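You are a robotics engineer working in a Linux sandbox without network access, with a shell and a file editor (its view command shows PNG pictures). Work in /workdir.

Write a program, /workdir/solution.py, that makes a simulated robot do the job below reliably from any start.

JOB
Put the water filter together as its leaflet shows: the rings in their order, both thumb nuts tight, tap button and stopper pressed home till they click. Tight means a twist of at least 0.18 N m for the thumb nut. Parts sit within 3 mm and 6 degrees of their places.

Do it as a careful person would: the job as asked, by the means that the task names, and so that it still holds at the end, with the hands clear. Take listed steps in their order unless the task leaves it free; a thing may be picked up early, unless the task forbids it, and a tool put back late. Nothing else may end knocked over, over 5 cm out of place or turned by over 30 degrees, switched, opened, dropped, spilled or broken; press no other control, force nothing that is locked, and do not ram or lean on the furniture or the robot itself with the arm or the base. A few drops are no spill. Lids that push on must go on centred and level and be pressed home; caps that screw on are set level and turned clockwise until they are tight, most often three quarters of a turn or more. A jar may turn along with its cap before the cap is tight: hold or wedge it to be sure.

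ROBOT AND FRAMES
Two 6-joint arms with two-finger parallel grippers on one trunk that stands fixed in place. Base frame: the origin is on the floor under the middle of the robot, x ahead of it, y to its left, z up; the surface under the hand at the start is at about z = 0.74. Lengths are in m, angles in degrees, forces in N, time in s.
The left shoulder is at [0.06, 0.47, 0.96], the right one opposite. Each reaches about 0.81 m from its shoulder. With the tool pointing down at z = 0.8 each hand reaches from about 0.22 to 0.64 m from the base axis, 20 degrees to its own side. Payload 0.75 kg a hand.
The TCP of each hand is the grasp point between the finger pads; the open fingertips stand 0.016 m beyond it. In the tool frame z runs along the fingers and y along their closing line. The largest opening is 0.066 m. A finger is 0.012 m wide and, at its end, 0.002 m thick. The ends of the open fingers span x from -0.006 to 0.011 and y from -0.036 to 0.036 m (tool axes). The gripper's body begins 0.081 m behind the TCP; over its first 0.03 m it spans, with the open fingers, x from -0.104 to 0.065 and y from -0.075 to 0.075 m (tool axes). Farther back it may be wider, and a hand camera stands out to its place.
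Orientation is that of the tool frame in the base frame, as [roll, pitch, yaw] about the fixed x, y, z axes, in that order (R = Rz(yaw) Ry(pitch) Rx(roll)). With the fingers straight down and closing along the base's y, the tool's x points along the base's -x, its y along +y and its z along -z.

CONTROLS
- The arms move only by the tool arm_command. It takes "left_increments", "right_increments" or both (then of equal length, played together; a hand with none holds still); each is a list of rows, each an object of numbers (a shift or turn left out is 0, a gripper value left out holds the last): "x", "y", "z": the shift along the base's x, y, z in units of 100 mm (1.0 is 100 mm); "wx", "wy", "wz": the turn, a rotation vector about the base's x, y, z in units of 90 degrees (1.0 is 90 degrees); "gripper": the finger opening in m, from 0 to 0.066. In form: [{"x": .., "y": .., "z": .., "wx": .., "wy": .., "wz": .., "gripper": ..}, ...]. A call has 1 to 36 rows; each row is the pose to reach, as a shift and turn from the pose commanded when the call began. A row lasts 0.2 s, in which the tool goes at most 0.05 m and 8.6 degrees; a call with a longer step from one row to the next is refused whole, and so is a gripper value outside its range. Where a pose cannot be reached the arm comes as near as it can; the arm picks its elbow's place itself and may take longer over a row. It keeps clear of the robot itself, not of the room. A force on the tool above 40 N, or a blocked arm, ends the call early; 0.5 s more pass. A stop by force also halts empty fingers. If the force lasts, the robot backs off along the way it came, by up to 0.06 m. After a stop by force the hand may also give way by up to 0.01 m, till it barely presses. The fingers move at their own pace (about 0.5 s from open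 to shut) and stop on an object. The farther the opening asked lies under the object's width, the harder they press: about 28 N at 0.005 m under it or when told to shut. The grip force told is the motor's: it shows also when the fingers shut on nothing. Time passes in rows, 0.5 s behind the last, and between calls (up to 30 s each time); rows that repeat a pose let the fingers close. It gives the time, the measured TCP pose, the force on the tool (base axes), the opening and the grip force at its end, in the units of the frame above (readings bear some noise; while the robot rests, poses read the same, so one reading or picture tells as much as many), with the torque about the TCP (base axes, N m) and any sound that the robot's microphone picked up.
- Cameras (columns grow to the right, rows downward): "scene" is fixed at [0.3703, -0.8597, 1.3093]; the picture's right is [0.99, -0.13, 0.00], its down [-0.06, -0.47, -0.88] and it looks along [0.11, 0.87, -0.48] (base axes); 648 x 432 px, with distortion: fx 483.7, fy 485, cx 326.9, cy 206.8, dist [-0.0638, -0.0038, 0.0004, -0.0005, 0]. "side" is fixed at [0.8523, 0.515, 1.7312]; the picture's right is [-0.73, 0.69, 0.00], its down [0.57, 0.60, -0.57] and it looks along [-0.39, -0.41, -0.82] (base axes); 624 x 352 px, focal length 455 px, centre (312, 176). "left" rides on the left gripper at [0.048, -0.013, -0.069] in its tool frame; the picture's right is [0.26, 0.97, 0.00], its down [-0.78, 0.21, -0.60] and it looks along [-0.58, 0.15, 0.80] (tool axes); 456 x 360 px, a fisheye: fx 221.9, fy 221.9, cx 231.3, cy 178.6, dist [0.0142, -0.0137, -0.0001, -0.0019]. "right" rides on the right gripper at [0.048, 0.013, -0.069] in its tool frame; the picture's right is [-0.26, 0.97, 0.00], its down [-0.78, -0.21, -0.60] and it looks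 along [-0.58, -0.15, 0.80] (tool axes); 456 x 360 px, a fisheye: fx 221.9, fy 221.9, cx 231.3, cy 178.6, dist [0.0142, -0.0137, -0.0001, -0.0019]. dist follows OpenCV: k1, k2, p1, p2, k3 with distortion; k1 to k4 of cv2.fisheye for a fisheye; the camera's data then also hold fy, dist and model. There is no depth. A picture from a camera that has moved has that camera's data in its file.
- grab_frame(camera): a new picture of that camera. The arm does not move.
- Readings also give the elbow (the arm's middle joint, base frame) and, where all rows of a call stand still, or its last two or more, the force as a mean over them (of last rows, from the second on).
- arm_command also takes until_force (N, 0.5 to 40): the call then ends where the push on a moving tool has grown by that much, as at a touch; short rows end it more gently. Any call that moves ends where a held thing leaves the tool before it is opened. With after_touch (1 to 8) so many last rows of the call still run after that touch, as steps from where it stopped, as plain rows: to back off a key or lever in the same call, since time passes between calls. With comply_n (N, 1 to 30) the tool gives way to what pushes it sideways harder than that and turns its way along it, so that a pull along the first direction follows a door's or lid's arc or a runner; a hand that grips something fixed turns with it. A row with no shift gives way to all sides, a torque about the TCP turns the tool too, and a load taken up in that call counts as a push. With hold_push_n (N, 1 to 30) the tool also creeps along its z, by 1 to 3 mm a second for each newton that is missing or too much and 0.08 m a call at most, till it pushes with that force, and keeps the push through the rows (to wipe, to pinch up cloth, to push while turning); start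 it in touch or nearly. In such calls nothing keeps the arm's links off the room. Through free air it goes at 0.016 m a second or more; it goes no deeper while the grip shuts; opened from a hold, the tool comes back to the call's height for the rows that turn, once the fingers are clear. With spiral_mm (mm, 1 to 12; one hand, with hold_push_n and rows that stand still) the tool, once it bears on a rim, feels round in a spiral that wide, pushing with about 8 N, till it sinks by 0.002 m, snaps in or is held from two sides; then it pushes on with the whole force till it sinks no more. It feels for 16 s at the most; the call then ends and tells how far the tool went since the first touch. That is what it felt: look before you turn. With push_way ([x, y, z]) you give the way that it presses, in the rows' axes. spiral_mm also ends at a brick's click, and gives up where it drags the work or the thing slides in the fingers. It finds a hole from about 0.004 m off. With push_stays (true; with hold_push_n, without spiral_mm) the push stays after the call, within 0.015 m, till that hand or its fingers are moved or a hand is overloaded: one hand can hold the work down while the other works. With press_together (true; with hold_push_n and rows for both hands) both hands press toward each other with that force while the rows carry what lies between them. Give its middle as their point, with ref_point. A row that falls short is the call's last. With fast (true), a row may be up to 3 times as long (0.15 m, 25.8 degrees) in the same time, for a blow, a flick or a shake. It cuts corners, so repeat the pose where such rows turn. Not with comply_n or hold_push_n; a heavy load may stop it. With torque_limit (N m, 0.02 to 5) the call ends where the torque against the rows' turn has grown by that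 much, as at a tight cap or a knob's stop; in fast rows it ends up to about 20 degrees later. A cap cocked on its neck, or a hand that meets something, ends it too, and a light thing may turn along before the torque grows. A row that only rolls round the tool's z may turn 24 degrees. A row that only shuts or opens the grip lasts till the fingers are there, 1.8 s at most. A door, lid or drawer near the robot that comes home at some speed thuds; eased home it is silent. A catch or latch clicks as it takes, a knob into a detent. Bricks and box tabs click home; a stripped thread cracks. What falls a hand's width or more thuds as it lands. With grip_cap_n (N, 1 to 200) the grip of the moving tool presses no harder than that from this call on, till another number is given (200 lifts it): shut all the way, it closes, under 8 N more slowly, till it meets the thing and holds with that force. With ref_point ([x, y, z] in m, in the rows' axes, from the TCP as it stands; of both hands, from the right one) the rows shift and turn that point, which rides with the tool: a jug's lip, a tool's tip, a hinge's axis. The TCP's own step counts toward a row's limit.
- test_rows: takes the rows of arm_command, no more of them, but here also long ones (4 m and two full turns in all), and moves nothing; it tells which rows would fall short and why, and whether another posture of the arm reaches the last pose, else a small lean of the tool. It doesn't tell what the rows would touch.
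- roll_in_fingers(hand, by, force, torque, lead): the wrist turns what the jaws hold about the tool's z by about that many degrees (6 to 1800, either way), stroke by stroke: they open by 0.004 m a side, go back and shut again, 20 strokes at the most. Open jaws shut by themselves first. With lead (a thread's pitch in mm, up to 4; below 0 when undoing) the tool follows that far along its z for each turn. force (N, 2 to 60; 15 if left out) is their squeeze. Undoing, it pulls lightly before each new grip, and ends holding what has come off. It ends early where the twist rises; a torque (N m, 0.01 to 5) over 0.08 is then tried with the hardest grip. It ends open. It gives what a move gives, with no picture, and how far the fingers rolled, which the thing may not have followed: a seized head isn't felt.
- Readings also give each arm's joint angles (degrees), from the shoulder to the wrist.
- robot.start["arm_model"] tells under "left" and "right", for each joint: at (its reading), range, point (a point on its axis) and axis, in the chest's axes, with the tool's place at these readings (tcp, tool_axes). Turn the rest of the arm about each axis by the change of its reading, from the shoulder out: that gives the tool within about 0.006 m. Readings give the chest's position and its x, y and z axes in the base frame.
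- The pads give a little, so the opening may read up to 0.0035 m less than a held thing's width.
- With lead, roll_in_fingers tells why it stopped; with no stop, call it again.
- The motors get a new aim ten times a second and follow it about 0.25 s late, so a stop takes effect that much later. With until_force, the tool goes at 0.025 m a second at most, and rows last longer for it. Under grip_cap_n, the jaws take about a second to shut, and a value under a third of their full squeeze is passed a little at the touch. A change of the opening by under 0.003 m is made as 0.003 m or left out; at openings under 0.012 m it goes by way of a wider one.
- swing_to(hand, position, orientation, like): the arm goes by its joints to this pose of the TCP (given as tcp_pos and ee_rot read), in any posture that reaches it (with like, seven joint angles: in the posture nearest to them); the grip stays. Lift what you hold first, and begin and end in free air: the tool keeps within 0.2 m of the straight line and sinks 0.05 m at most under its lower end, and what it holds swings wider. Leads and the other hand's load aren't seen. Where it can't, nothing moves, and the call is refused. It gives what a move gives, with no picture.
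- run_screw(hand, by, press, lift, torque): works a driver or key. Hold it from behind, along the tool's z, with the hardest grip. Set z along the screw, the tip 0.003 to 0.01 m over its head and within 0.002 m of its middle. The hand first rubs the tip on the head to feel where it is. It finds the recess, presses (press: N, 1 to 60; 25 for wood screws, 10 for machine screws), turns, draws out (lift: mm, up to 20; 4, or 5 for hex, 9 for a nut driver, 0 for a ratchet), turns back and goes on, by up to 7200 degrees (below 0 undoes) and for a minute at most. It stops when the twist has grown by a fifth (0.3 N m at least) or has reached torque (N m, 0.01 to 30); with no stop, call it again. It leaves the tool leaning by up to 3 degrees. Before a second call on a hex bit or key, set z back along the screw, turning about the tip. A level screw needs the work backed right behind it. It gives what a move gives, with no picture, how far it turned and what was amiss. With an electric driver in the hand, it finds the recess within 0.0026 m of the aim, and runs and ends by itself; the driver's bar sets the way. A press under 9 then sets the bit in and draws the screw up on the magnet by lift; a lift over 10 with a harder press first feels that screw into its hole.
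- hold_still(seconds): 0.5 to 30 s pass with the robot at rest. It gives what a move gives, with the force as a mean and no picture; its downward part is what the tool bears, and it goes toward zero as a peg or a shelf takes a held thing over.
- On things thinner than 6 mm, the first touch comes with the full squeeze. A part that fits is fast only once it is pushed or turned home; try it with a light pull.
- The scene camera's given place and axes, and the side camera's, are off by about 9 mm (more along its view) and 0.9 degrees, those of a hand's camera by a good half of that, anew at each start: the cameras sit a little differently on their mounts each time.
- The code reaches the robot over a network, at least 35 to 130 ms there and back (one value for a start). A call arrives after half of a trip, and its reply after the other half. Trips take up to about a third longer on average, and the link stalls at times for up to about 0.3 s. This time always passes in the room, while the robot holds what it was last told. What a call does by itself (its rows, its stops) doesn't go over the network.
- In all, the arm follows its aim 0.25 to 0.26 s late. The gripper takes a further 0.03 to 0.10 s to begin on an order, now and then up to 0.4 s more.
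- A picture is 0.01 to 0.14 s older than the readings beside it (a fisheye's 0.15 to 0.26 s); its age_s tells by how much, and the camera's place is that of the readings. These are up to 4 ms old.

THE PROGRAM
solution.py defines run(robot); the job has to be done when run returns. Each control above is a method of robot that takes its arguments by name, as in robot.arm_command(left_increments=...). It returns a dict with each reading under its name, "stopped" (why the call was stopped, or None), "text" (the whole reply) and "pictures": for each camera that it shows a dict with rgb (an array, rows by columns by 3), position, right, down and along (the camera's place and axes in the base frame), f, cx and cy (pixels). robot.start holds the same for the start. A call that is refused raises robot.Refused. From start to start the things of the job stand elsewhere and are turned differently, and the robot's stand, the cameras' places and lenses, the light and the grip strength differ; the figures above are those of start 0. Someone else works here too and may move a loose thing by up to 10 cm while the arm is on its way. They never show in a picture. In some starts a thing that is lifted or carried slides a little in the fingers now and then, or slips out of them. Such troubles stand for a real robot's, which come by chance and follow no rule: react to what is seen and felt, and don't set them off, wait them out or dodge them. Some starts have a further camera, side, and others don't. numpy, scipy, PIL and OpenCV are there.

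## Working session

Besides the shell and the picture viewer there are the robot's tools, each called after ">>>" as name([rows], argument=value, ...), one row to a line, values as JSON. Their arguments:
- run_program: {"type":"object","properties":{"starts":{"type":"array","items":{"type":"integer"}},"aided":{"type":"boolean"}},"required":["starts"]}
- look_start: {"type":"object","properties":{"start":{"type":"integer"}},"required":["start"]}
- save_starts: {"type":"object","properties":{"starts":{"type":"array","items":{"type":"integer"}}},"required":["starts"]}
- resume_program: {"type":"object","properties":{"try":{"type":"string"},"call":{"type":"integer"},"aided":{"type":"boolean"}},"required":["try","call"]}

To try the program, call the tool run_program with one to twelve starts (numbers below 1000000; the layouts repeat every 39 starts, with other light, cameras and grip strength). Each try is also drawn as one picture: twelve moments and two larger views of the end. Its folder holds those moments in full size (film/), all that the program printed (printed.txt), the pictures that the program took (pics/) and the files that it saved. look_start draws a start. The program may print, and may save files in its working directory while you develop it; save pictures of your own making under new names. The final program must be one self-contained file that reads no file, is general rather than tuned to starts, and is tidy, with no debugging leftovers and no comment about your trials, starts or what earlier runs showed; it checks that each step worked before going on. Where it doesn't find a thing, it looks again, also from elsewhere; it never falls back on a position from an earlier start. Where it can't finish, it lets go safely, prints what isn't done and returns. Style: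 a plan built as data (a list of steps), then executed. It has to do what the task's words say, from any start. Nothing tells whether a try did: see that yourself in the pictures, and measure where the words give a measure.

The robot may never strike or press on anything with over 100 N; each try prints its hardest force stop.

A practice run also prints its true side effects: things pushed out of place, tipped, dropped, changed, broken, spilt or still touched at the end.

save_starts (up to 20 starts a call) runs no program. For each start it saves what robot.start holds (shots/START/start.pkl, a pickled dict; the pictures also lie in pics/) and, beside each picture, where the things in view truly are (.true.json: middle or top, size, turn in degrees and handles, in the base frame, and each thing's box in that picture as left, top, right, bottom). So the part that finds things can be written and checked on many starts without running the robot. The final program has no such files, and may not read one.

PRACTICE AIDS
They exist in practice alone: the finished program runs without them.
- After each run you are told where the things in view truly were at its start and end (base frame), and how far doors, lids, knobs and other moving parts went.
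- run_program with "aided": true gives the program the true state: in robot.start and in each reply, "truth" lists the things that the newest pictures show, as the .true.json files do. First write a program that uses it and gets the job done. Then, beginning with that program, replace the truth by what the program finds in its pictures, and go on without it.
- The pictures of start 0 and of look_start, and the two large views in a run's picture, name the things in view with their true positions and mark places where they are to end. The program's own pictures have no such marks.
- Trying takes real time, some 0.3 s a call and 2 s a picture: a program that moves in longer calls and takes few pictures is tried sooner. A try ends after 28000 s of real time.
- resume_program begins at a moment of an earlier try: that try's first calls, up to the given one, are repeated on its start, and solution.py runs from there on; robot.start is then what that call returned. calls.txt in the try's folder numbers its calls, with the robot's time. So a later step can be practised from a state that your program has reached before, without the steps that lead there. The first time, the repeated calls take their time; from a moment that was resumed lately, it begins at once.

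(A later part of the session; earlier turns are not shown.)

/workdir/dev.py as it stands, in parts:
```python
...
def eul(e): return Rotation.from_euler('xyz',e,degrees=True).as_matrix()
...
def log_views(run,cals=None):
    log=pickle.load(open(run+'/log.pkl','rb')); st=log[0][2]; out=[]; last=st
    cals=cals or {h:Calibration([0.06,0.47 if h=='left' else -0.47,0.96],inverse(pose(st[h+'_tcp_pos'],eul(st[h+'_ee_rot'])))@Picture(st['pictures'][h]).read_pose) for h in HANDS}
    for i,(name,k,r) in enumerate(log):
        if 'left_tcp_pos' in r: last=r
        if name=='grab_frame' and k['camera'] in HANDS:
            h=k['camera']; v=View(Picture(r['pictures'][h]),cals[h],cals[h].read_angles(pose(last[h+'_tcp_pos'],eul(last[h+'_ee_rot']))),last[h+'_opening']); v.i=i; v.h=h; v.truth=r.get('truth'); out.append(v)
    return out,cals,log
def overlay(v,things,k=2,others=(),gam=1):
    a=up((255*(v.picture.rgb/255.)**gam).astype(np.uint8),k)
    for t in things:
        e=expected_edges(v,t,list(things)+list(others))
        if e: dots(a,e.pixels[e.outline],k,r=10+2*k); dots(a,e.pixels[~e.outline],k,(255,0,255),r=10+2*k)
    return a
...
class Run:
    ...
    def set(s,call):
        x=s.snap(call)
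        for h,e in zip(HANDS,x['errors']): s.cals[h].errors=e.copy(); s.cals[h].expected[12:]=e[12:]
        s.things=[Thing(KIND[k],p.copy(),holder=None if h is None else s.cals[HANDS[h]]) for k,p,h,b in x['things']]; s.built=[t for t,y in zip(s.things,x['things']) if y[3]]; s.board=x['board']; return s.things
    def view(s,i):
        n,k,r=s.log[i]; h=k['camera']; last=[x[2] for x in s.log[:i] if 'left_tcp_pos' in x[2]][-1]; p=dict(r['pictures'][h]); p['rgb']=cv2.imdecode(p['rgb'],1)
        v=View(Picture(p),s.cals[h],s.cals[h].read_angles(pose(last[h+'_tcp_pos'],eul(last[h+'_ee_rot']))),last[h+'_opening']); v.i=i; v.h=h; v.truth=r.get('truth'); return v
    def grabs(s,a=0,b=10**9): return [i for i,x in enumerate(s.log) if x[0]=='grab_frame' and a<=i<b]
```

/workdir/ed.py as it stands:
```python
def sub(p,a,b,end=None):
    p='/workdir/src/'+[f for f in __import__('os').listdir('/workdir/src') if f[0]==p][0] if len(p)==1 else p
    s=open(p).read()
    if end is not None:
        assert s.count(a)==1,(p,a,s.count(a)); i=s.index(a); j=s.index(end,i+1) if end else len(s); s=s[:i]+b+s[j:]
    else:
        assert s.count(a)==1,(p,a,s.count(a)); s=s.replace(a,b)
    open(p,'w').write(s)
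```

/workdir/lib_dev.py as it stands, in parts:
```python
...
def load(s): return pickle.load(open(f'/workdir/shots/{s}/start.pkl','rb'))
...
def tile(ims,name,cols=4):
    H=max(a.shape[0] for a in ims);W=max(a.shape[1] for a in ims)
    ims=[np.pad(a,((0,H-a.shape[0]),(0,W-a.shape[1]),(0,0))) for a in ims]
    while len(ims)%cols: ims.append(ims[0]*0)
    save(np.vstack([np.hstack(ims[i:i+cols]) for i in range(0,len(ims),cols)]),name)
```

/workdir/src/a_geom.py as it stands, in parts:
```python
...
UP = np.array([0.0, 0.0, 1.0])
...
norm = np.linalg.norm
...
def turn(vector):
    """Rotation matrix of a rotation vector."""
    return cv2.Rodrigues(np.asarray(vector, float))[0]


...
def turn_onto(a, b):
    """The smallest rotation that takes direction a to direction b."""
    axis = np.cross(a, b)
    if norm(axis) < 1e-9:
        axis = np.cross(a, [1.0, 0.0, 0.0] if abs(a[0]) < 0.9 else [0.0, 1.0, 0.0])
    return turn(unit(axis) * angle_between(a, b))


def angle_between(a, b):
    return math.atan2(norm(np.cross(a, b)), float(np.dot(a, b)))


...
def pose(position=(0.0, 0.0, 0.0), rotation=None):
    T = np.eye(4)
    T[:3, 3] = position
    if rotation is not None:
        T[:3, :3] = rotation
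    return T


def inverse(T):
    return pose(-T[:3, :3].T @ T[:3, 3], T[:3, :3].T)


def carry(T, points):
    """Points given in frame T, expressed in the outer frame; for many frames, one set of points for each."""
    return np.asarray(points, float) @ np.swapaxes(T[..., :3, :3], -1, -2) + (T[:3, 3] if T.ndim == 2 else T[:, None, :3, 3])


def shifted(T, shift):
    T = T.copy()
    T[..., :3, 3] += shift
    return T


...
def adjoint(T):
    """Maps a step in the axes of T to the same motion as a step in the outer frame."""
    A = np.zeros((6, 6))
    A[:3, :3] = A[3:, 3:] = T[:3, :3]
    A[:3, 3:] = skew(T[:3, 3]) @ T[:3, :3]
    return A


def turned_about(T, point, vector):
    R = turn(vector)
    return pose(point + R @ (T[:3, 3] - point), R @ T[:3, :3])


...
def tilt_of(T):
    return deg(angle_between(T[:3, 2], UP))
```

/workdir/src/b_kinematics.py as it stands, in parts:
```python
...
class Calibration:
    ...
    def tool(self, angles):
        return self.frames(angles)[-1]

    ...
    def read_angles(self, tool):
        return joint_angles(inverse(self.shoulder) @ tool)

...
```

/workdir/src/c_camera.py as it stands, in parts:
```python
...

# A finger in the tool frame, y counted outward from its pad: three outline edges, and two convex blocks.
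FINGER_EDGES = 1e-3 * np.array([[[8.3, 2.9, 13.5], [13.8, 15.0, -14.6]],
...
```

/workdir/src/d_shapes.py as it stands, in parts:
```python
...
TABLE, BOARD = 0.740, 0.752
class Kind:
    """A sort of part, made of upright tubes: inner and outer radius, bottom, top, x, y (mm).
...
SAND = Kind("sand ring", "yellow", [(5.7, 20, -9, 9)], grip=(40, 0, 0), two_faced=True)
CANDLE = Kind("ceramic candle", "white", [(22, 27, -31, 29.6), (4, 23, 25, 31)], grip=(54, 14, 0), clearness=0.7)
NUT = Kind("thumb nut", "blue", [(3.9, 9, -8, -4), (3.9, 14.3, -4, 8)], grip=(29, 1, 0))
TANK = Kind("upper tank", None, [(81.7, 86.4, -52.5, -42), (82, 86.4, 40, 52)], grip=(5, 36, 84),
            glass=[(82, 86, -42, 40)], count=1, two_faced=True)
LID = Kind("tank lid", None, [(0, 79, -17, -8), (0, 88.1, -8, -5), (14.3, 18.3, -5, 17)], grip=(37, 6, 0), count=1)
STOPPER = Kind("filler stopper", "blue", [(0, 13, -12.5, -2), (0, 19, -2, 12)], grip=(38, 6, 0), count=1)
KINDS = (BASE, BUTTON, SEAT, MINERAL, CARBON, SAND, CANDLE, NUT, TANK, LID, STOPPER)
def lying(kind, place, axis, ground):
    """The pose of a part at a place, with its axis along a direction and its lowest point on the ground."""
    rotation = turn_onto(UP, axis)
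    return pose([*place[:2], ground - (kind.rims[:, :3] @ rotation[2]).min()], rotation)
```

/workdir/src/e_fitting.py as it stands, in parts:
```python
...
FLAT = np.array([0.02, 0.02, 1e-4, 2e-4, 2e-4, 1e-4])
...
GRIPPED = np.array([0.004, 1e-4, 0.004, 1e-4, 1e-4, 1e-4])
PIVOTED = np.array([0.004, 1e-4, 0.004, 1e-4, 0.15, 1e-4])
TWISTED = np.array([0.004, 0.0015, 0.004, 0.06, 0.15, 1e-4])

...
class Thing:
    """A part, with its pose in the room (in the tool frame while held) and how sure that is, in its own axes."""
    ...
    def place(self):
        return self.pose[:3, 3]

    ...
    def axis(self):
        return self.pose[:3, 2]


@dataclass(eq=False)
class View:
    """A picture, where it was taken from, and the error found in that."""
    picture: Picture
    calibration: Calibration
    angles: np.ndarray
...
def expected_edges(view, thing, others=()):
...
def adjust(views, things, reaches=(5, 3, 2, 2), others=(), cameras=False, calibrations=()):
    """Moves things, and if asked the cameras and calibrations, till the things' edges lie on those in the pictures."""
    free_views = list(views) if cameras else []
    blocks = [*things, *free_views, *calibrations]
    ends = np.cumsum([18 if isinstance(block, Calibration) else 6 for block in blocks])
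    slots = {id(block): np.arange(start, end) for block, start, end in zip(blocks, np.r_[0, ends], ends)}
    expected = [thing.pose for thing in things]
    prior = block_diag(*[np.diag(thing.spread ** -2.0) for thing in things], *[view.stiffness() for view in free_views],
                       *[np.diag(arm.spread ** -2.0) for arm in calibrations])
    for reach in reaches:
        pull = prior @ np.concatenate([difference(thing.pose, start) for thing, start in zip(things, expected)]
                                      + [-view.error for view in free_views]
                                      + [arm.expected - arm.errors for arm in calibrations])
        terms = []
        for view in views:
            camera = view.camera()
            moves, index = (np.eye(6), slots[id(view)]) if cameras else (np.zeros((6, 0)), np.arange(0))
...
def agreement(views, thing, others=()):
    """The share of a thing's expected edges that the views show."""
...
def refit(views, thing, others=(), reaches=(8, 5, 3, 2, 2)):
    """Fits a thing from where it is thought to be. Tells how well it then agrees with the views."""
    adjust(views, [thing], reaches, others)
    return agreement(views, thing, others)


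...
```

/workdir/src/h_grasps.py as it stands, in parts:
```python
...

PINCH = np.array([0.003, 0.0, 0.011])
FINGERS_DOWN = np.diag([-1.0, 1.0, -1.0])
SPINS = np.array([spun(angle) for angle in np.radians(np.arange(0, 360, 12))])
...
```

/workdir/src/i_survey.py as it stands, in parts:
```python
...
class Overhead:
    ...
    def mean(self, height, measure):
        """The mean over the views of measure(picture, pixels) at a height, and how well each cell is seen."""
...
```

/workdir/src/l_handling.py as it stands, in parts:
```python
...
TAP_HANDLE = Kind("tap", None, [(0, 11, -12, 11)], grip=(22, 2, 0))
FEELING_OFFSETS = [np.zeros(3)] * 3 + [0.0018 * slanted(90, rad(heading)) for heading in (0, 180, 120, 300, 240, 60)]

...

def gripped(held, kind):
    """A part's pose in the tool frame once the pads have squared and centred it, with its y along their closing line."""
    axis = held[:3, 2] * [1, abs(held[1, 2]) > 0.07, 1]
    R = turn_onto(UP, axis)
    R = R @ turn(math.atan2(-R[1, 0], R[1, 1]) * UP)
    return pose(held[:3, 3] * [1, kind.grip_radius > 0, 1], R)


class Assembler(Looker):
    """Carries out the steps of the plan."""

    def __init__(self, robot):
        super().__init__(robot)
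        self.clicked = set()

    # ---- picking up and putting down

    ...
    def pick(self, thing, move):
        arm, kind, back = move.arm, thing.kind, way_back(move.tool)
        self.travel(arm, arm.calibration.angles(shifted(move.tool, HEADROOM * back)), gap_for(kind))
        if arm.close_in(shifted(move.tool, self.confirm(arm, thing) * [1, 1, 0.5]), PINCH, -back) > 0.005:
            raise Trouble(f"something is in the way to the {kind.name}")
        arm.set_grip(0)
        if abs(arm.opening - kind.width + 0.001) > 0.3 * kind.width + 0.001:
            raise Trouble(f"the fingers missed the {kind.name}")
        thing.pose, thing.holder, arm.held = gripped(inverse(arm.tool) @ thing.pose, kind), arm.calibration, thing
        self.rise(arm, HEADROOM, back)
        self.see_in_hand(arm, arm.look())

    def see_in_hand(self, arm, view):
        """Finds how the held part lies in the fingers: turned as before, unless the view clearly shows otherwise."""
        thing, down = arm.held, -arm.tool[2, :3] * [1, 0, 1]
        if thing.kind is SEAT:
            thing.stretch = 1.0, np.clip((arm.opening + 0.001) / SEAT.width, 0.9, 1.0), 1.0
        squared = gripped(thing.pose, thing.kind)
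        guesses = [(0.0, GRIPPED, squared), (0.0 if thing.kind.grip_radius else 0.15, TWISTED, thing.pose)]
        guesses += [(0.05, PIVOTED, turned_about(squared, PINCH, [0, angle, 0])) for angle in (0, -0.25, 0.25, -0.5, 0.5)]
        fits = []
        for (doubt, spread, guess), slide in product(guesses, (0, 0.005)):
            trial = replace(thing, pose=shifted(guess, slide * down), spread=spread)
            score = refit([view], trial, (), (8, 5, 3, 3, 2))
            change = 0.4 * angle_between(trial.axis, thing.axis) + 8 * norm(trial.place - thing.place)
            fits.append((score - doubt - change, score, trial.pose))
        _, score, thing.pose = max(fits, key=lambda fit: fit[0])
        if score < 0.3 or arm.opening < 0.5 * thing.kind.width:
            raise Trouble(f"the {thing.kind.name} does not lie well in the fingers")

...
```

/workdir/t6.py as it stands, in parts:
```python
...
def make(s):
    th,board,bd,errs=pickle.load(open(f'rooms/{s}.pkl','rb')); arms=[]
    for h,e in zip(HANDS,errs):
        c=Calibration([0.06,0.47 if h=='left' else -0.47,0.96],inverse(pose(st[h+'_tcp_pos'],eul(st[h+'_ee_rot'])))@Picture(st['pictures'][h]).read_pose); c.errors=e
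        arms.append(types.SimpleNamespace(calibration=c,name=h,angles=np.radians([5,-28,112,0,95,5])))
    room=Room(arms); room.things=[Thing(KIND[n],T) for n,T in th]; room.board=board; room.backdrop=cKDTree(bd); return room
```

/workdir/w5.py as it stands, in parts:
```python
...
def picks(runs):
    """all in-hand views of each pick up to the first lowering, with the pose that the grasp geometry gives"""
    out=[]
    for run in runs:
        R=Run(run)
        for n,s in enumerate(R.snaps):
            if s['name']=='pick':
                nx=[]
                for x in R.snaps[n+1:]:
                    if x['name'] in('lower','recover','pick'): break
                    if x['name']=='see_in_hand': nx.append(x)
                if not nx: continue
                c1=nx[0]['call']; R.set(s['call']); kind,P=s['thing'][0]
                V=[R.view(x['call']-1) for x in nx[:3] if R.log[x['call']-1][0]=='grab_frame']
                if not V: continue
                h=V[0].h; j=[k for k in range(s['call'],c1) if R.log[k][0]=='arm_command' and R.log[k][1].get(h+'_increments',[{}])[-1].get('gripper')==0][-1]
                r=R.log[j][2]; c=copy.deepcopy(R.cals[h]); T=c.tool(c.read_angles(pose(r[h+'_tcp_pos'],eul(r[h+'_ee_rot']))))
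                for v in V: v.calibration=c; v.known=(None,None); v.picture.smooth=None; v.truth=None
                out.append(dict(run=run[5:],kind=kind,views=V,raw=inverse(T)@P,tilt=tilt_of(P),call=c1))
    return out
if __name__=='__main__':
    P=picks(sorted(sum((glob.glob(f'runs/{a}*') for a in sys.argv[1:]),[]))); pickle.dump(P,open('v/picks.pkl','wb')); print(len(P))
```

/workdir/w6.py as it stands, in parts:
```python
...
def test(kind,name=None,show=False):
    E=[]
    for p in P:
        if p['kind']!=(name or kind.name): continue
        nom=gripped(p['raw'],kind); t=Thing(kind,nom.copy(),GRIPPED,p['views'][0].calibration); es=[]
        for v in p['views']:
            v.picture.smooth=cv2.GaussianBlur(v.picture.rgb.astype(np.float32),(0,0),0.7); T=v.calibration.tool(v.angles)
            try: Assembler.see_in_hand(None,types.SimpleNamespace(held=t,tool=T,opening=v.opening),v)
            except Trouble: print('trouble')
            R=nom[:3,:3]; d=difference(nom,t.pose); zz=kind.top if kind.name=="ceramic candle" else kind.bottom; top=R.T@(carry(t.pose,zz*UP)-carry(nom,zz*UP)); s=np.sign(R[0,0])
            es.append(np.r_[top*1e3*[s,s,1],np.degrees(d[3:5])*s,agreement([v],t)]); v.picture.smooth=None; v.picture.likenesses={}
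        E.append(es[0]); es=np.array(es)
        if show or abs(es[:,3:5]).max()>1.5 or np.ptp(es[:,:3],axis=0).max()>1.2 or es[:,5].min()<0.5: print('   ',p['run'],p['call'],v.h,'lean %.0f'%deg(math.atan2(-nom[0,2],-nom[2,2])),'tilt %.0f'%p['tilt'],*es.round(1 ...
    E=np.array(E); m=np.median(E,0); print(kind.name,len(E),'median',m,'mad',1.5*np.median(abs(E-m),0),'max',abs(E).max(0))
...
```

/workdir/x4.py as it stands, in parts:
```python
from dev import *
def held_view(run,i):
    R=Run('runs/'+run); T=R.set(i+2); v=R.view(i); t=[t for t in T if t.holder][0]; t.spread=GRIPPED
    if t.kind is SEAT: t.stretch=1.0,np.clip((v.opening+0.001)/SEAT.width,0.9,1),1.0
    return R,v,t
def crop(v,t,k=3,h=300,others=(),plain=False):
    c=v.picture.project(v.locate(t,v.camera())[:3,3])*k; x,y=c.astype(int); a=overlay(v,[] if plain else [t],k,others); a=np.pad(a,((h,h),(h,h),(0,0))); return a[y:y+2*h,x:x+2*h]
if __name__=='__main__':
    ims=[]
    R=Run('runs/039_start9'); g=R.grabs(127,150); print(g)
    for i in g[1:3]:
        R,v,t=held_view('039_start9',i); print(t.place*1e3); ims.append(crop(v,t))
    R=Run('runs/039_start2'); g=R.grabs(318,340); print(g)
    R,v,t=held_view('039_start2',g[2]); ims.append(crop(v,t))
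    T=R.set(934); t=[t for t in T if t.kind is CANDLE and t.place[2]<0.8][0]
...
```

View /workdir/v/a.png

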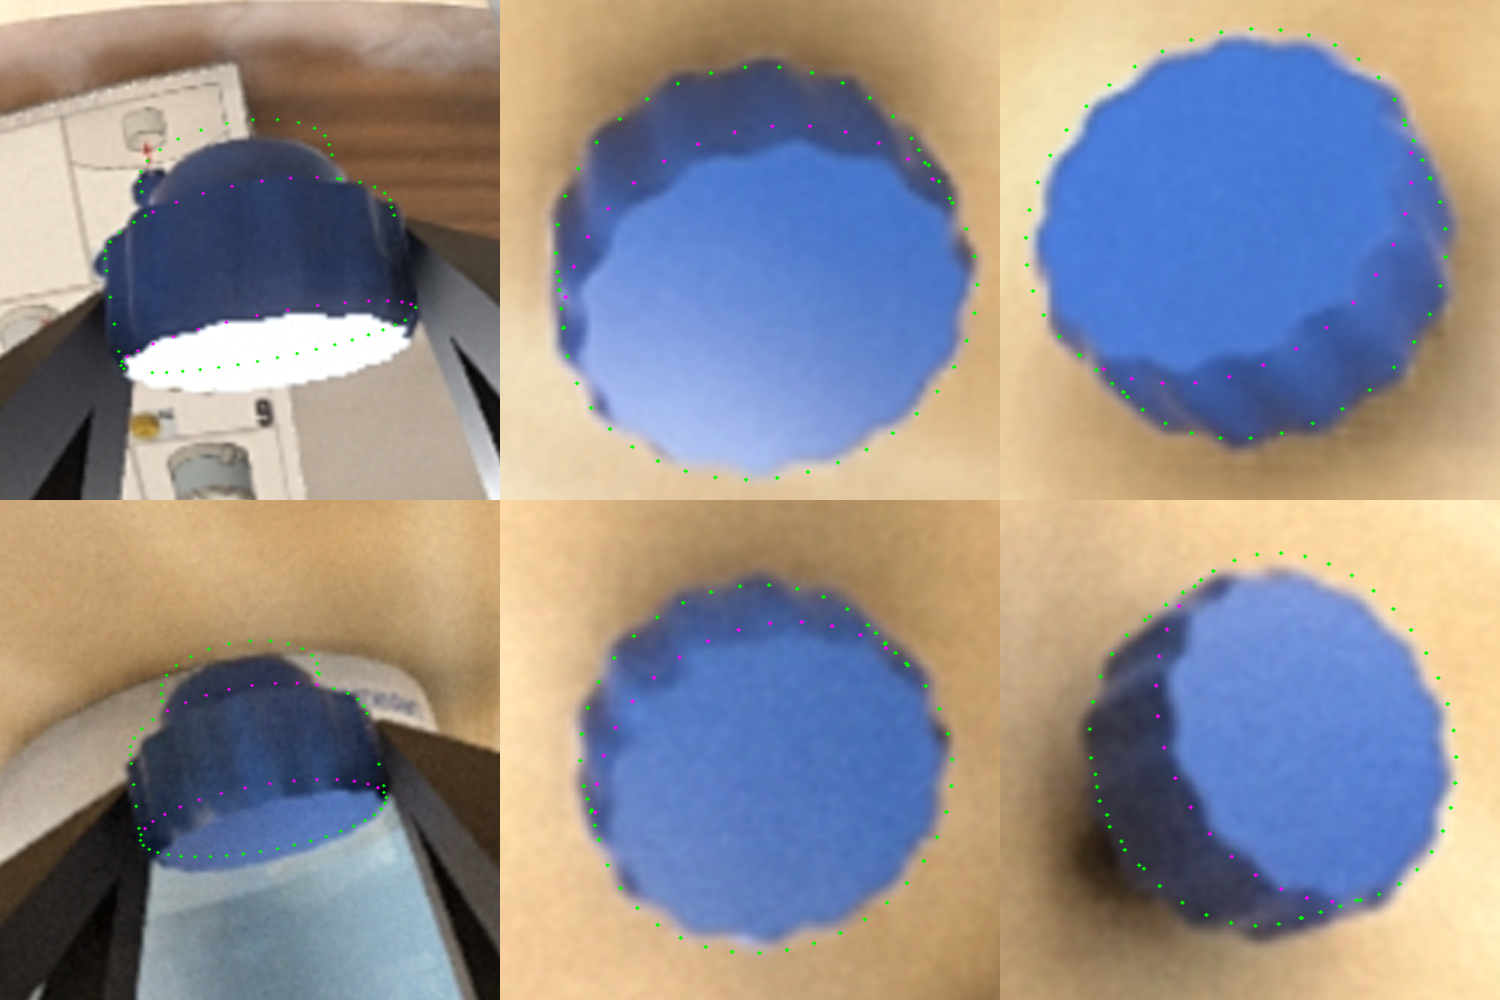

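```bash
cd /workdir; cat > x7.py <<'E'
from dev import *
import copy
def close_groups(runs,kind):
    out=[]
    for run in runs:
        R=Run(run); seen=set()
        for n,s in enumerate(R.snaps[:-1]):
            if s['name']=='inspect' and s['thing'][0][0]==kind.name:
                P=s['thing'][0][1]; key=tuple((P[:3,3]*50).round())
                if key in seen or tilt_of(P)>10 or P[2,3]>0.8: continue
                seen.add(key); g=R.grabs(s['call'],R.snaps[n+1]['call'])[:2]; T=R.set(s['call']); V=copy.deepcopy([R.view(i) for i in g]); t=Thing(kind,lying(kind,P[:3,3],UP,BOARD),FLAT*[1,1,10,1,1,1])
                o=[t for t in T if 0.005<norm(t.place-P[:3,3])<0.2 and not t.holder]
                if refit(V,t,o)<0.3: continue
                out.append((V,t,o))
                pk=[m for m in range(n,n+4) if R.snaps[m]['name']=='pick']
                if pk:
                    c0=R.snaps[pk[0]]['call']; c1=[x['call'] for x in R.snaps[pk[0]:] if x['name']=='see_in_hand'][0]; v=copy.deepcopy(R.view(c1-1)); h=v.h; c=v.calibration
                    j=[k for k in range(c0,c1) if R.log[k][0]=='arm_command' and R.log[k][1].get(h+'_increments',[{}])[-1].get('gripper')==0][-1]; r=R.log[j][2]
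                    T=c.tool(c.read_angles(pose(r[h+'_tcp_pos'],eul(r[h+'_ee_rot'])))); u=Thing(kind,gripped(inverse(T)@t.pose,kind),GRIPPED,c); u.nom=u.pose.copy(); refit([v],u); out.append(([v],u,[]))
    return out
def tune(G,make,x,steps=(0.8,0.4,0.2)):
    def score(x,keep=False):
        k=make(*x); s=[]
        for V,t,o in G:
            u=replace(t,kind=k); a=refit(V,u,o,(3,2)); s.append(a-(60*norm(u.place-t.nom[:3,3]-[0,0,0.0004]) if t.holder else 0))
            if keep: t.pose=u.pose
        return np.mean(s),s
    x=np.array(x,float); best=score(x,True)[0]
    for st in steps:
        for rep in range(2):
            for i in range(len(x)):
                for sg in (1,-1):
                    y=x.copy(); y[i]+=sg*st; s=score(y)[0]
                    if s>best: x=y; best=score(x,True)[0]; break
        print(st,x,round(best,3),np.array(score(x)[1]),flush=True)
    print([((t.place-t.nom[:3,3])*1e3).round(1).tolist() for V,t,o in G if t.holder])
if __name__=='__main__':
    if sys.argv[1]=='s':
        G=close_groups(['runs/039_start0','runs/039_start20'],STOPPER)
        tune(G,lambda a,b,c,d,e,f,g:Kind('s','blue',[(0,a,b,c),(0,d,c,e),(0,f,e,g)]),[12,-12,-2,19,9.5,17.5,12])
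        G=close_groups(['runs/039_start0','runs/039_start20'],LID)
        tune(G,lambda a,b,c,d,e,f:Kind('s',None,[(0,79,-17,b),(0,a,b,c),(d,e,c,f)]),[88.1,-8,-5,14.3,18,17])
    else:
        G=close_groups(['runs/039_start0','runs/039_start20','runs/038_start9','runs/038_start2'],CANDLE)
        tune(G,lambda a,b,c,d,e,f:Kind('s','white',[(22,a,b,c),(d,e,25,f)]),[27,-31,29,4,24,31],(0.5,0.25))
E
(python x7.py s > v/o1.txt & python x7.py c > v/o2.txt; wait); cat v/o1.txt v/o2.txt
```

```text
0.8 [ 12.  -12.   -2.8  19.   11.1  17.5  12.8] 0.46 [0.61 0.25 0.57 0.4 ]
0.4 [ 12.4 -11.6  -2.8  19.   11.1  17.5  12.8] 0.468 [0.61 0.28 0.57 0.41]
0.2 [ 12.6 -11.6  -2.6  19.   11.3  17.7  12.8] 0.477 [0.61 0.29 0.57 0.41]
[[-1.0, 0.2, -2.5], [-1.7, -0.3, -0.7]]
0.8 [88.1 -6.4 -5.  15.1 18.8 17. ] 0.667 [0.66 0.7  0.73 0.58]
0.4 [88.1 -5.6 -5.  14.7 18.8 17. ] 0.677 [0.66 0.72 0.75 0.57]
0.2 [88.3 -5.2 -5.  14.7 18.6 17. ] 0.702 [0.7  0.74 0.77 0.59]
[[-0.4, -0.4, -0.2], [-0.7, -0.5, 0.5]]
0.5 [ 26.5 -32.   29.    4.   23.5  31. ] 0.51 [0.46 0.53 0.43 0.47 0.64 0.47 0.52 0.48 0.69 0.46 0.51 0.46 0.54 0.46 0.59 0.44 0.53]
0.25 [ 26.5  -31.75  29.     4.25  23.5   31.  ] 0.511 [0.46 0.53 0.43 0.47 0.63 0.46 0.52 0.48 0.71 0.46 0.51 0.46 0.54 0.46 0.6  0.43 0.53]
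[[-0.8, 0.9, 1.5], [-0.0, 0.4, -0.4], [0.0, -0.0, -1.3], [-0.0, 0.1, 0.1], [-0.8, 0.6, 2.6], [-0.3, 0.1, -0.5], [-0.2, 0.6, 0.5], [-0.2, 0.5, -1.0]]
```

```bash
cd /workdir; cat > x6.py <<'E'
from x4 import *
P=pickle.load(open('v/picks.pkl','rb')); ims=[]
for kind in (LID,TANK):
  for p in P:
    if p['kind']==kind.name:
        v=p['views'][1]; v.picture.smooth=cv2.GaussianBlur(v.picture.rgb.astype(np.float32),(0,0),0.7); t=Thing(kind,gripped(p['raw'],kind),GRIPPED if kind is LID else TWISTED,v.calibration); print(refit([v],t,(),(12,8,5,3,2)),t.place); ims.append(overlay(v,[t],2))
tile(ims,'a',2)
E
python x6.py
```

```text
0.751736032003622 [ 0.01 -0.    0.01]
0.6244347258256759 [ 0.01 -0.    0.02]
0.6004694016163967 [ 0.01 -0.08  0.05]
0.3593592128763431 [ 0.04 -0.08  0.03]
```

View /workdir/v/a.png

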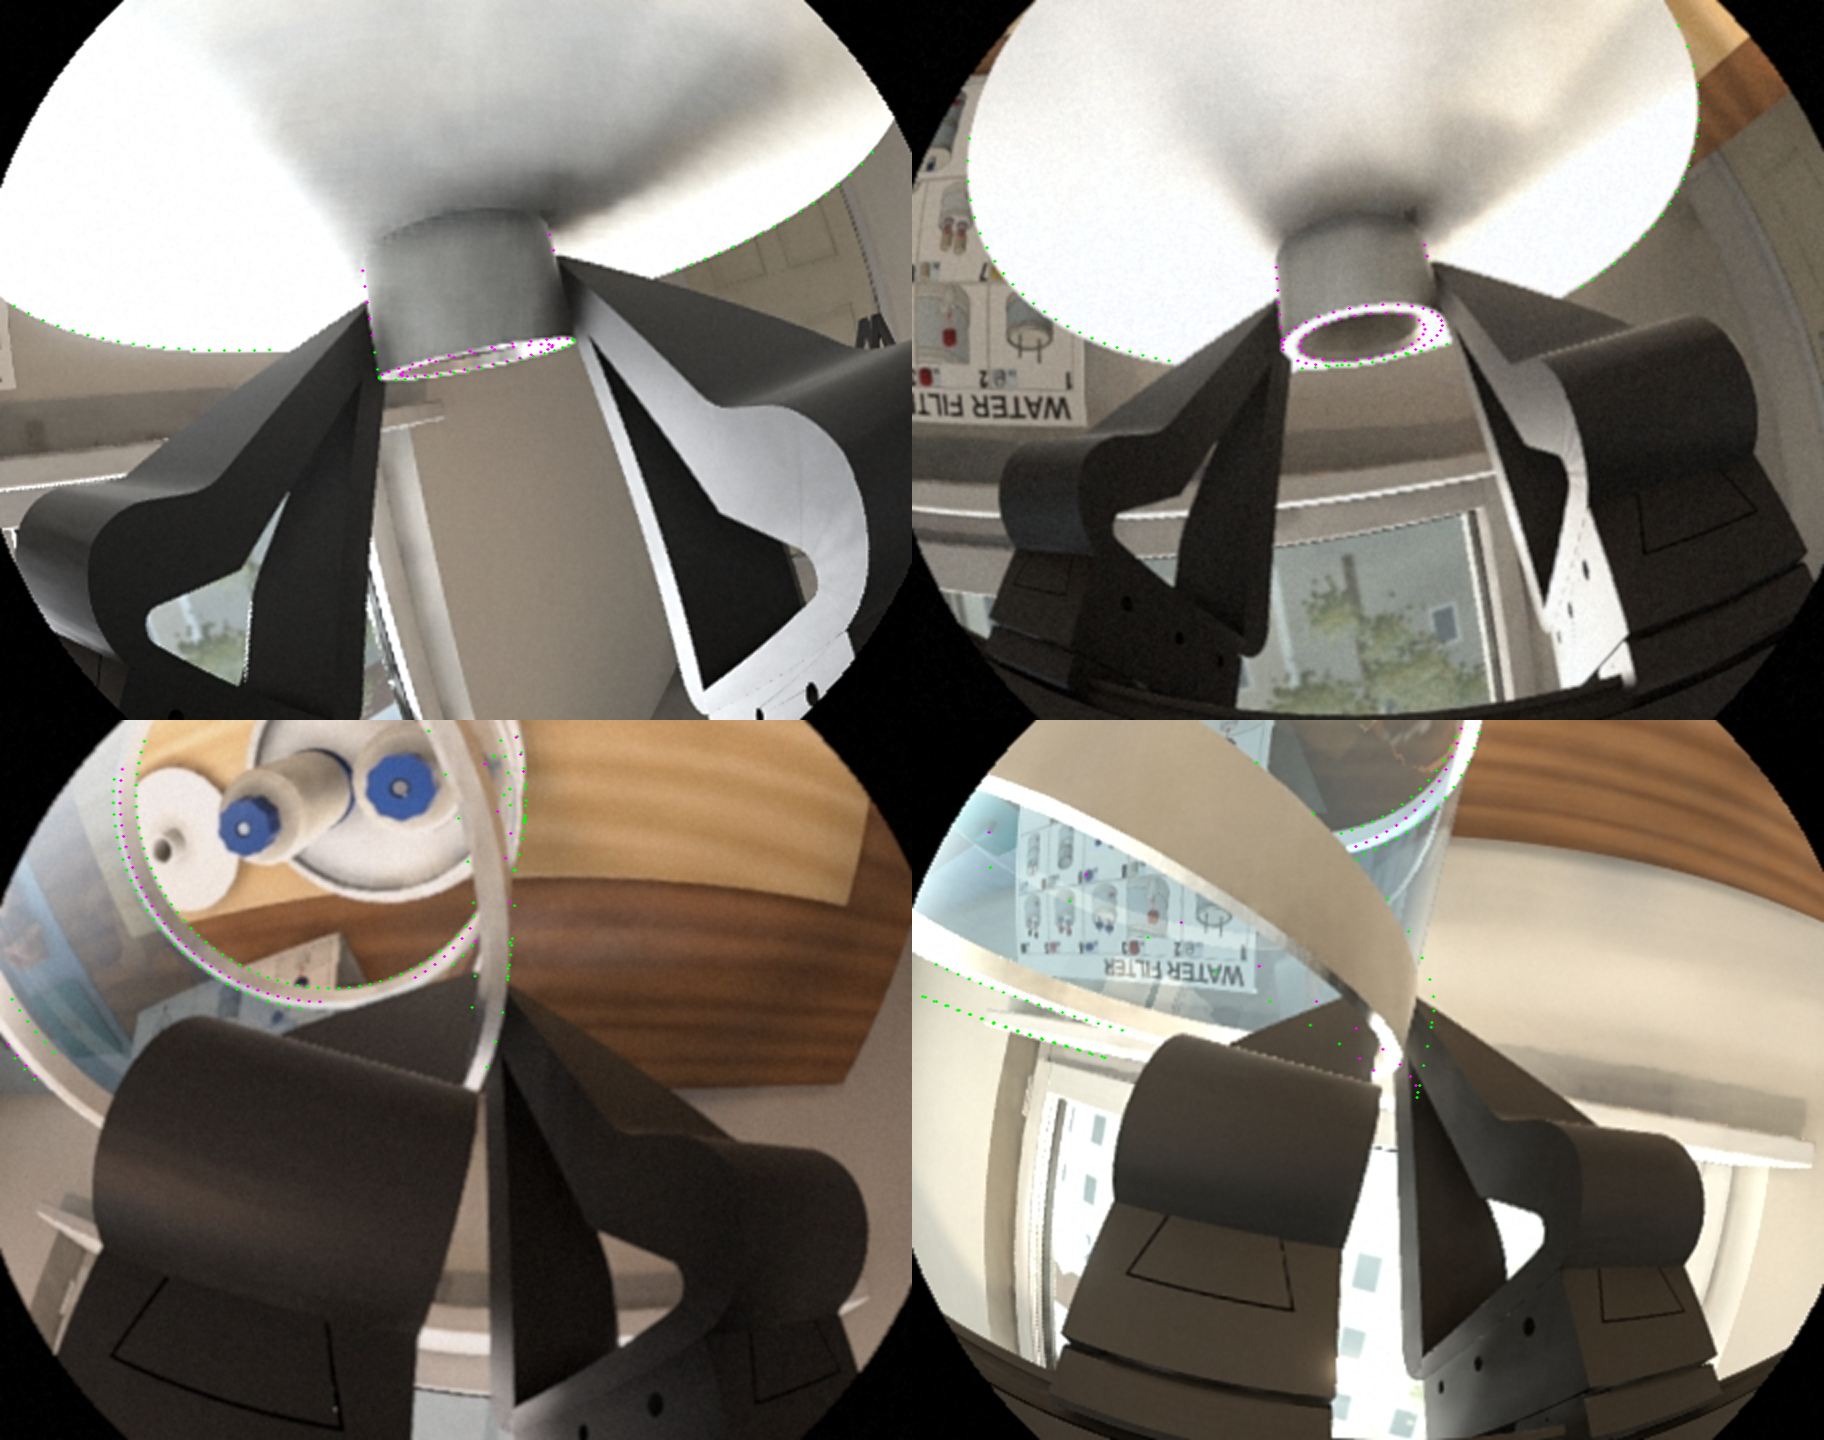

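```bash
cd /workdir; python - <<'E'
from ed import sub
sub('e','TWISTED = np.array([0.004, 0.0015, 0.004, 0.06, 0.15, 1e-4])','TWISTED = np.array([0.004, 2e-4, 0.004, 0.06, 0.15, 1e-4])')
sub('e','''        return self.pose[:3, 2]

''','''        return self.pose[:3, 2]

    def stiffness(self):
        """Inverse covariance of the pose's error. The spread of a held thing is that at the pinch."""
        at = adjoint(pose(-carry(inverse(self.pose), PINCH))) if self.holder else np.eye(6)
        return at.T @ np.diag(self.spread ** -2.0) @ at

''')
sub('e','block_diag(*[np.diag(thing.spread ** -2.0) for thing in things], *[view.stiffness() for view in free_views],\n                       *[np.diag','block_diag(*[block.stiffness() for block in [*things, *free_views]], *[np.diag')
sub('h','PINCH = np.array([0.003, 0.0, 0.011])\n','')
sub('c','# A finger in the tool frame','PINCH = np.array([0.003, 0.0, 0.011])\n# A finger in the tool frame')
sub('l','''def gripped(held, kind):''','''def gripped(held, kind):
    """A part's pose in the tool frame once the pads have squared and centred it, with its y along their closing line."""
    R = turn_onto(UP, held[:3, 2] * [1, kind is TANK or abs(held[1, 2]) > 0.07, 1])
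    R = R @ turn(math.atan2(-R[1, 0], R[1, 1]) * UP)
    x, y, z = held[:3, 3]
    return pose([x, R[1] @ [0, math.copysign(kind.grip_radius, y), -kind.grip_height], z], R)


''','class Assembler(Looker)')
sub('l','''        guesses = [(0.0, GRIPPED, squared)''','''        fits = []
        for (spread, doubt, vector), slide in product(WAYS_IN_HAND, (0, 0.005)):
            guess = turned_about(squared, PINCH, squared[:3, :3] @ vector)
            trial = replace(thing, pose=shifted(guess, slide * down), spread=spread)
            score = refit([view], trial, (), (12, 8, 5, 3, 3, 2)[thing.kind.radius < 0.05:])
            change = 0.4 * angle_between(trial.axis, thing.axis) + 8 * norm(trial.place - thing.place)
            fits.append((score - doubt * (thing.kind is not TANK) - change, score, trial.pose))
''','        _, score, thing.pose')
sub('l','''FEELING_OFFSETS =''','''# How a part may have moved in the fingers: what is free, how unlikely that is, and the turn to begin the fit from.
WAYS_IN_HAND = [(GRIPPED, 0.0, (0, 0, 0)), *((PIVOTED, 0.05, (0, angle, 0)) for angle in (0, -0.25, 0.25, -0.5, 0.5)),
                *((TWISTED, 0.15, (angle, 0, 0)) for angle in (0, -0.07, 0.07))]
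FEELING_OFFSETS =''')
sub('d','[(22, 27, -31, 29.6), (4, 23, 25, 31)], grip=(54, 14, 0), clearness=0.7','[(22, 26.7, -31.3, 29.1), (4.1, 23.6, 25, 31)], grip=(54, 14, 0), clearness=0.65')
sub('d','[(0, 13, -12.5, -2), (0, 19, -2, 12)], grip=(38, 6, 0), count=1','[(0, 12.4, -12.5, -2.6), (0, 19, -2.6, 11), (0, 17.6, 11, 12.5)], grip=(38, 6, 0), count=1, clearness=0.9')
sub('d','(0, 88.1, -8, -5), (14.3, 18.3, -5, 17)','(0, 88.2, -8, -5), (14.5, 18.5, -5, 17)')
sub('/workdir/w6.py',"or es[:,5].min()<0.5:","or es[:,5].min()<0.5 or kind.count==1:")
E
python w6.py 6 8 9 10; python x5.py
```

```text
038_start2 ceramic [0.42 0.46 0.48] single [0.39 0.44 0.47] neg [0.12 0.15 0.16]
038_start2 ceramic [0.4  0.46 0.49] single [0.39 0.45 0.47] neg [0.07 0.08 0.1 ]
038_start20 ceramic [0.44 0.47 0.49] single [0.42 0.45 0.47] neg [0.12 0.13 0.14]
038_start20 ceramic [0.45 0.48 0.5 ] single [0.42 0.45 0.47] neg [0.1  0.12 0.14]
038_start3 ceramic [0.42 0.46 0.48] single [0.39 0.43 0.46] neg [0.08 0.1  0.13]
038_start3 ceramic [0.38 0.42 0.43] single [0.34 0.38 0.39] neg [0.11 0.13 0.15]
038_start7 ceramic [0.4  0.46 0.48] single [0.37 0.43 0.46] neg [0.09 0.1  0.11]
038_start7 ceramic [0.4  0.44 0.48] single [0.36 0.41 0.45] neg [0.08 0.1  0.1 ]
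038_start9 ceramic [0.45 0.48 0.49] single [0.42 0.45 0.46] neg [0.09 0.12 0.13]
038_start9 ceramic [0.44 0.48 0.49] single [0.42 0.46 0.46] neg [0.11 0.13 0.15]
038_start9 ceramic [0.4  0.45 0.47] single [0.38 0.43 0.45] neg [0.11 0.13 0.15]
039_start0 ceramic [0.42 0.46 0.48] single [0.35 0.4  0.44] neg [0.09 0.1  0.11]
039_start0 ceramic [0.49 0.51 0.52] single [0.36 0.41 0.42] neg [0.11 0.12 0.12]
039_start0 upper t [0.65 0.68 0.69] single [0.64 0.67 0.68] neg [0.27 0.29 0.3 ]
039_start0 tank li [0.66 0.67 0.68] single [0.6  0.61 0.61] neg [0.1  0.1  0.11]
039_start2 ceramic [0.41 0.46 0.48] single [0.38 0.43 0.45] neg [0.09 0.1  0.12]
039_start2 ceramic [0.38 0.45 0.48] single [0.37 0.42 0.43] neg [0.1  0.11 0.13]
039_start2 ceramic [0.07 0.08 0.09] single [0.07 0.07 0.07] neg [0.25 0.25 0.26]
039_start2 ceramic [0.13 0.14 0.15] single [0.05 0.06 0.07] neg [0.2  0.23 0.24]
039_start2 ceramic [0.01 0.03 0.05] single [0.01 0.02 0.05] neg [0.15 0.17 0.18]
039_start2 ceramic [0.06 0.06 0.07] single [0.06 0.06 0.06] neg [0.22 0.24 0.25]
039_start2 ceramic [0.01 0.02 0.05] single [0.   0.   0.01] neg [0.04 0.07 0.11]
039_start2 ceramic [0.36 0.4  0.4 ] single [0.35 0.38 0.4 ] neg [0.38 0.39 0.4 ]
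039_start20 ceramic [0.44 0.47 0.5 ] single [0.42 0.46 0.48] neg [0.09 0.1  0.11]
039_start20 ceramic [0.45 0.49 0.5 ] single [0.41 0.43 0.44] neg [0.07 0.09 0.11]
039_start20 upper t [0.64 0.65 0.66] single [0.62 0.64 0.65] neg [0.14 0.16 0.18]
039_start20 tank li [0.73 0.75 0.76] single [0.7  0.71 0.72] neg [0.15 0.15 0.16]Traceback (most recent call last):
  File "/workdir/w6.py", line 19, in <module>
    for k in [KINDS[int(i)] for i in sys.argv[1:]] or KINDS[1:]: test(k)
                                                                 ~~~~^^^
  File "/workdir/w6.py", line 11, in test
    try: Assembler.see_in_hand(None,types.SimpleNamespace(held=t,tool=T,opening=v.opening),v)
         ~~~~~~~~~~~~~~~~~~~~~^^^^^^^^^^^^^^^^^^^^^^^^^^^^^^^^^^^^^^^^^^^^^^^^^^^^^^^^^^^^^^^
  File "/workdir/src/l_handling.py", line 66, in see_in_hand
    score = refit([view], trial, (), (12, 8, 5, 3, 3, 2)[thing.kind.radius < 0.05:])
                                     ~~~~~~~~~~~~~~~~~~~^^^^^^^^^^^^^^^^^^^^^^^^^^^
TypeError: slice indices must be integers or None or have an __index__ method
```

```bash
cd /workdir; python - <<'E'
from ed import sub
sub('l','(12, 8, 5, 3, 3, 2)[thing.kind.radius < 0.05:]','(12 if thing.kind is TANK else 8, 8, 5, 3, 2)')
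E
python w6.py 6 8 9 10; tail -42 runs/039_start2/out.txt | cut -c1-150 | grep -v "^rec\|search"
```

```text
    038_start3 558 right lean 18 tilt 0 [ 0.2  0.1  0.3 -0.  -0.   0.7] [-1.   0.1 -0.2 -0.  -1.   1.1] [-0.8  0.1 -0.1 -0.  -1.   1.1]
ceramic candle 15 median [-0.02 -0.09  0.31 -0.   -0.    1.01] mad [0.88 0.08 0.4  0.   0.   0.11] max [1.86 0.23 0.8  0.   1.15 1.15]
    039_start0 1264 left lean 12 tilt 0 [-1.  -6.2 -4.  -3.7  0.3  0.8] [-0.9 -6.7 -4.1 -4.  -0.   0.7] [ 1.  -7.4 -3.  -4.7  0.5  0.5]
    039_start20 1123 left lean 48 tilt 0 [ 3.3 -0.9 -0.7 -0.4  0.1  0.5] [ 2.5 -6.7 -5.6 -3.8  1.   0.7] [-0.9 -1.3 -2.3 -1.   3.2  0.4]
upper tank 2 median [ 1.16 -3.54 -2.35 -2.02  0.19  0.62] mad [3.26 3.99 2.52 2.49 0.11 0.21] max [3.34 6.2  4.03 3.68 0.26 0.76]
    039_start0 1322 right lean 48 tilt 0 [ 0.8  0.1  0.6  0.  -0.   0.8] [1.  0.  0.7 0.  0.  0.8] [-2.9 -0.  -2.  -0.   3.9  0.8]
    039_start20 1205 right lean 36 tilt 0 [-0.7  0.2  0.   0.7  0.3  0.8] [-0.5  0.2  0.   0.6  0.5  0.8] [-0.5  0.1 -0.   0.   0.5  0.7]
tank lid 2 median [0.02 0.13 0.34 0.34 0.15 0.77] mad [1.12 0.1  0.44 0.51 0.22 0.  ] max [0.76 0.2  0.63 0.67 0.3  0.77]
    039_start0 1393 right lean 48 tilt 8 [-1.8 -0.7  2.3 -2.7  7.7  0.6] [-1.7 -0.9  2.  -3.1  7.2  0.7] [-1.8 -0.9  2.  -3.1  7.1  0.7]
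    039_start20 1266 right lean 43 tilt 6 [-0.8  1.5  1.5  4.9 -0.2  0.6] [-0.6  1.6  1.5  4.9 -0.2  0.6] [-1.1  1.6  1.4  4.9 -0.2  0.6]
filler stopper 2 median [-1.34  0.38  1.93  1.12  3.74  0.63] mad [0.75 1.65 0.57 5.66 5.98 0.02] max [1.83 1.48 2.31 4.89 7.73 0.65]
  rec 0.4194 ceramic candle[364.7, 226.4, 783.0]t0
  =inspect  from ceramic candle[364.5, 226.6, 783.1]t0 true[2.5, -5.6, -0.1]t0 
  rec 0.4203 ceramic candle[364.7, 226.5, 783.0]t0
  =inspect  from ceramic candle[364.3, 226.6, 783.1]t0 true[2.7, -5.6, -0.1]t0 
  rec 0.415 ceramic candle[364.6, 226.4, 783.0]t0
  =inspect  from ceramic candle[364.1, 226.6, 783.1]t0 true[2.9, -5.6, -0.1]t0 
  rec 0.406 ceramic candle[364.4, 226.4, 783.0]t0
  =inspect  from ceramic candle[364.5, 226.5, 783.1]t0 true[2.5, -5.5, -0.1]t0 
  rec 0.4373 ceramic candle[364.6, 226.4, 783.0]t0
  =inspect  from ceramic candle[364.4, 226.7, 783.1]t0 true[2.6, -5.7, -0.1]t0 
  rec 0.456 ceramic candle[364.3, 226.3, 783.0]t0
  =inspect  from ceramic candle[364.4, 226.7, 783.0]t0 true[2.6, -5.7, -0.0]t0 
  XX fit Trouble the ceramic candle could not be gripped as its place asks
find_base_again [1437 2978s] 
  =measure_base  True [514.2  41.8] 175.5 a0.53 
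fit [1451 3026s] fit a ceramic candle -39
  rec 0.3154 ceramic candle[518.0, -101.6, 778.0]t125
  =inspect  from ceramic candle[520.9, -105.7, 780.2]t148 true[-7.9, 101.7, 144.8]t0 
  rec 0.2792 ceramic candle[696.5, -18.5, 782.3]t104
  =inspect  from ceramic candle[699.5, -9.6, 779.1]t109 true[-186.5, 5.6, 145.9]t0 
  rec 0.7995 ceramic candle[682.8, -174.9, 790.1]t133
  =inspect ceramic candle[682.8, -174.9, 790.1]t133 from ceramic candle[689.9, -169.5, 781.3]t26 true[-169.8, 170.9, 134.9]t0 
  =plan_move   
  fetch [1497 3173s] ceramic candle[682.8, -174.9, 790.1]t133
    =plan_fetch   cpu5
    =find_blocker base[514.2, 41.8, 752.1]t0  cpu11
    =plan_fetch   cpu5
    =find_blocker base[514.2, 41.8, 752.1]t0  cpu11
    =plan_fetch   cpu5
    =find_blocker base[514.2, 41.8, 752.1]t0  cpu11
    XX fetch Trouble the ceramic candle is out of reach
cpu 333.96
```

```bash
cd /workdir; cat > x6.py <<'E'
from x4 import *
R=Run('runs/039_start2'); T=R.set(1497); t=[t for t in T if t.kind is CANDLE and t.place[0]>0.6][0]; ims=[]
for i in R.grabs(1480,1497)[-2:]: v=R.view(i); ims.append(overlay(v,[t],2,T)); e=expected_edges(v,t,T); print(e and e.share.sum(),agreement([v],t,T))
P=pickle.load(open('v/picks.pkl','rb'))
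for p in P:
    if p['kind']=='upper tank':
        v=p['views'][2]; v.picture.smooth=cv2.GaussianBlur(v.picture.rgb.astype(np.float32),(0,0),0.7); t=Thing(TANK,gripped(p['raw'],TANK),TWISTED,v.calibration); u=p['views'][1]; u.picture.smooth=cv2.GaussianBlur(u.picture.rgb.astype(np.float32),(0,0),0.7)
        import types; Assembler.see_in_hand(None,types.SimpleNamespace(held=t,tool=u.calibration.tool(u.angles),opening=u.opening),u); ims.append(overlay(v,[t],2))
tile(ims,'a',2)
E
python x6.py
```

```text
123.90394970225591 0.8930867944667418
123.9463061941691 0.8569000211350514
```

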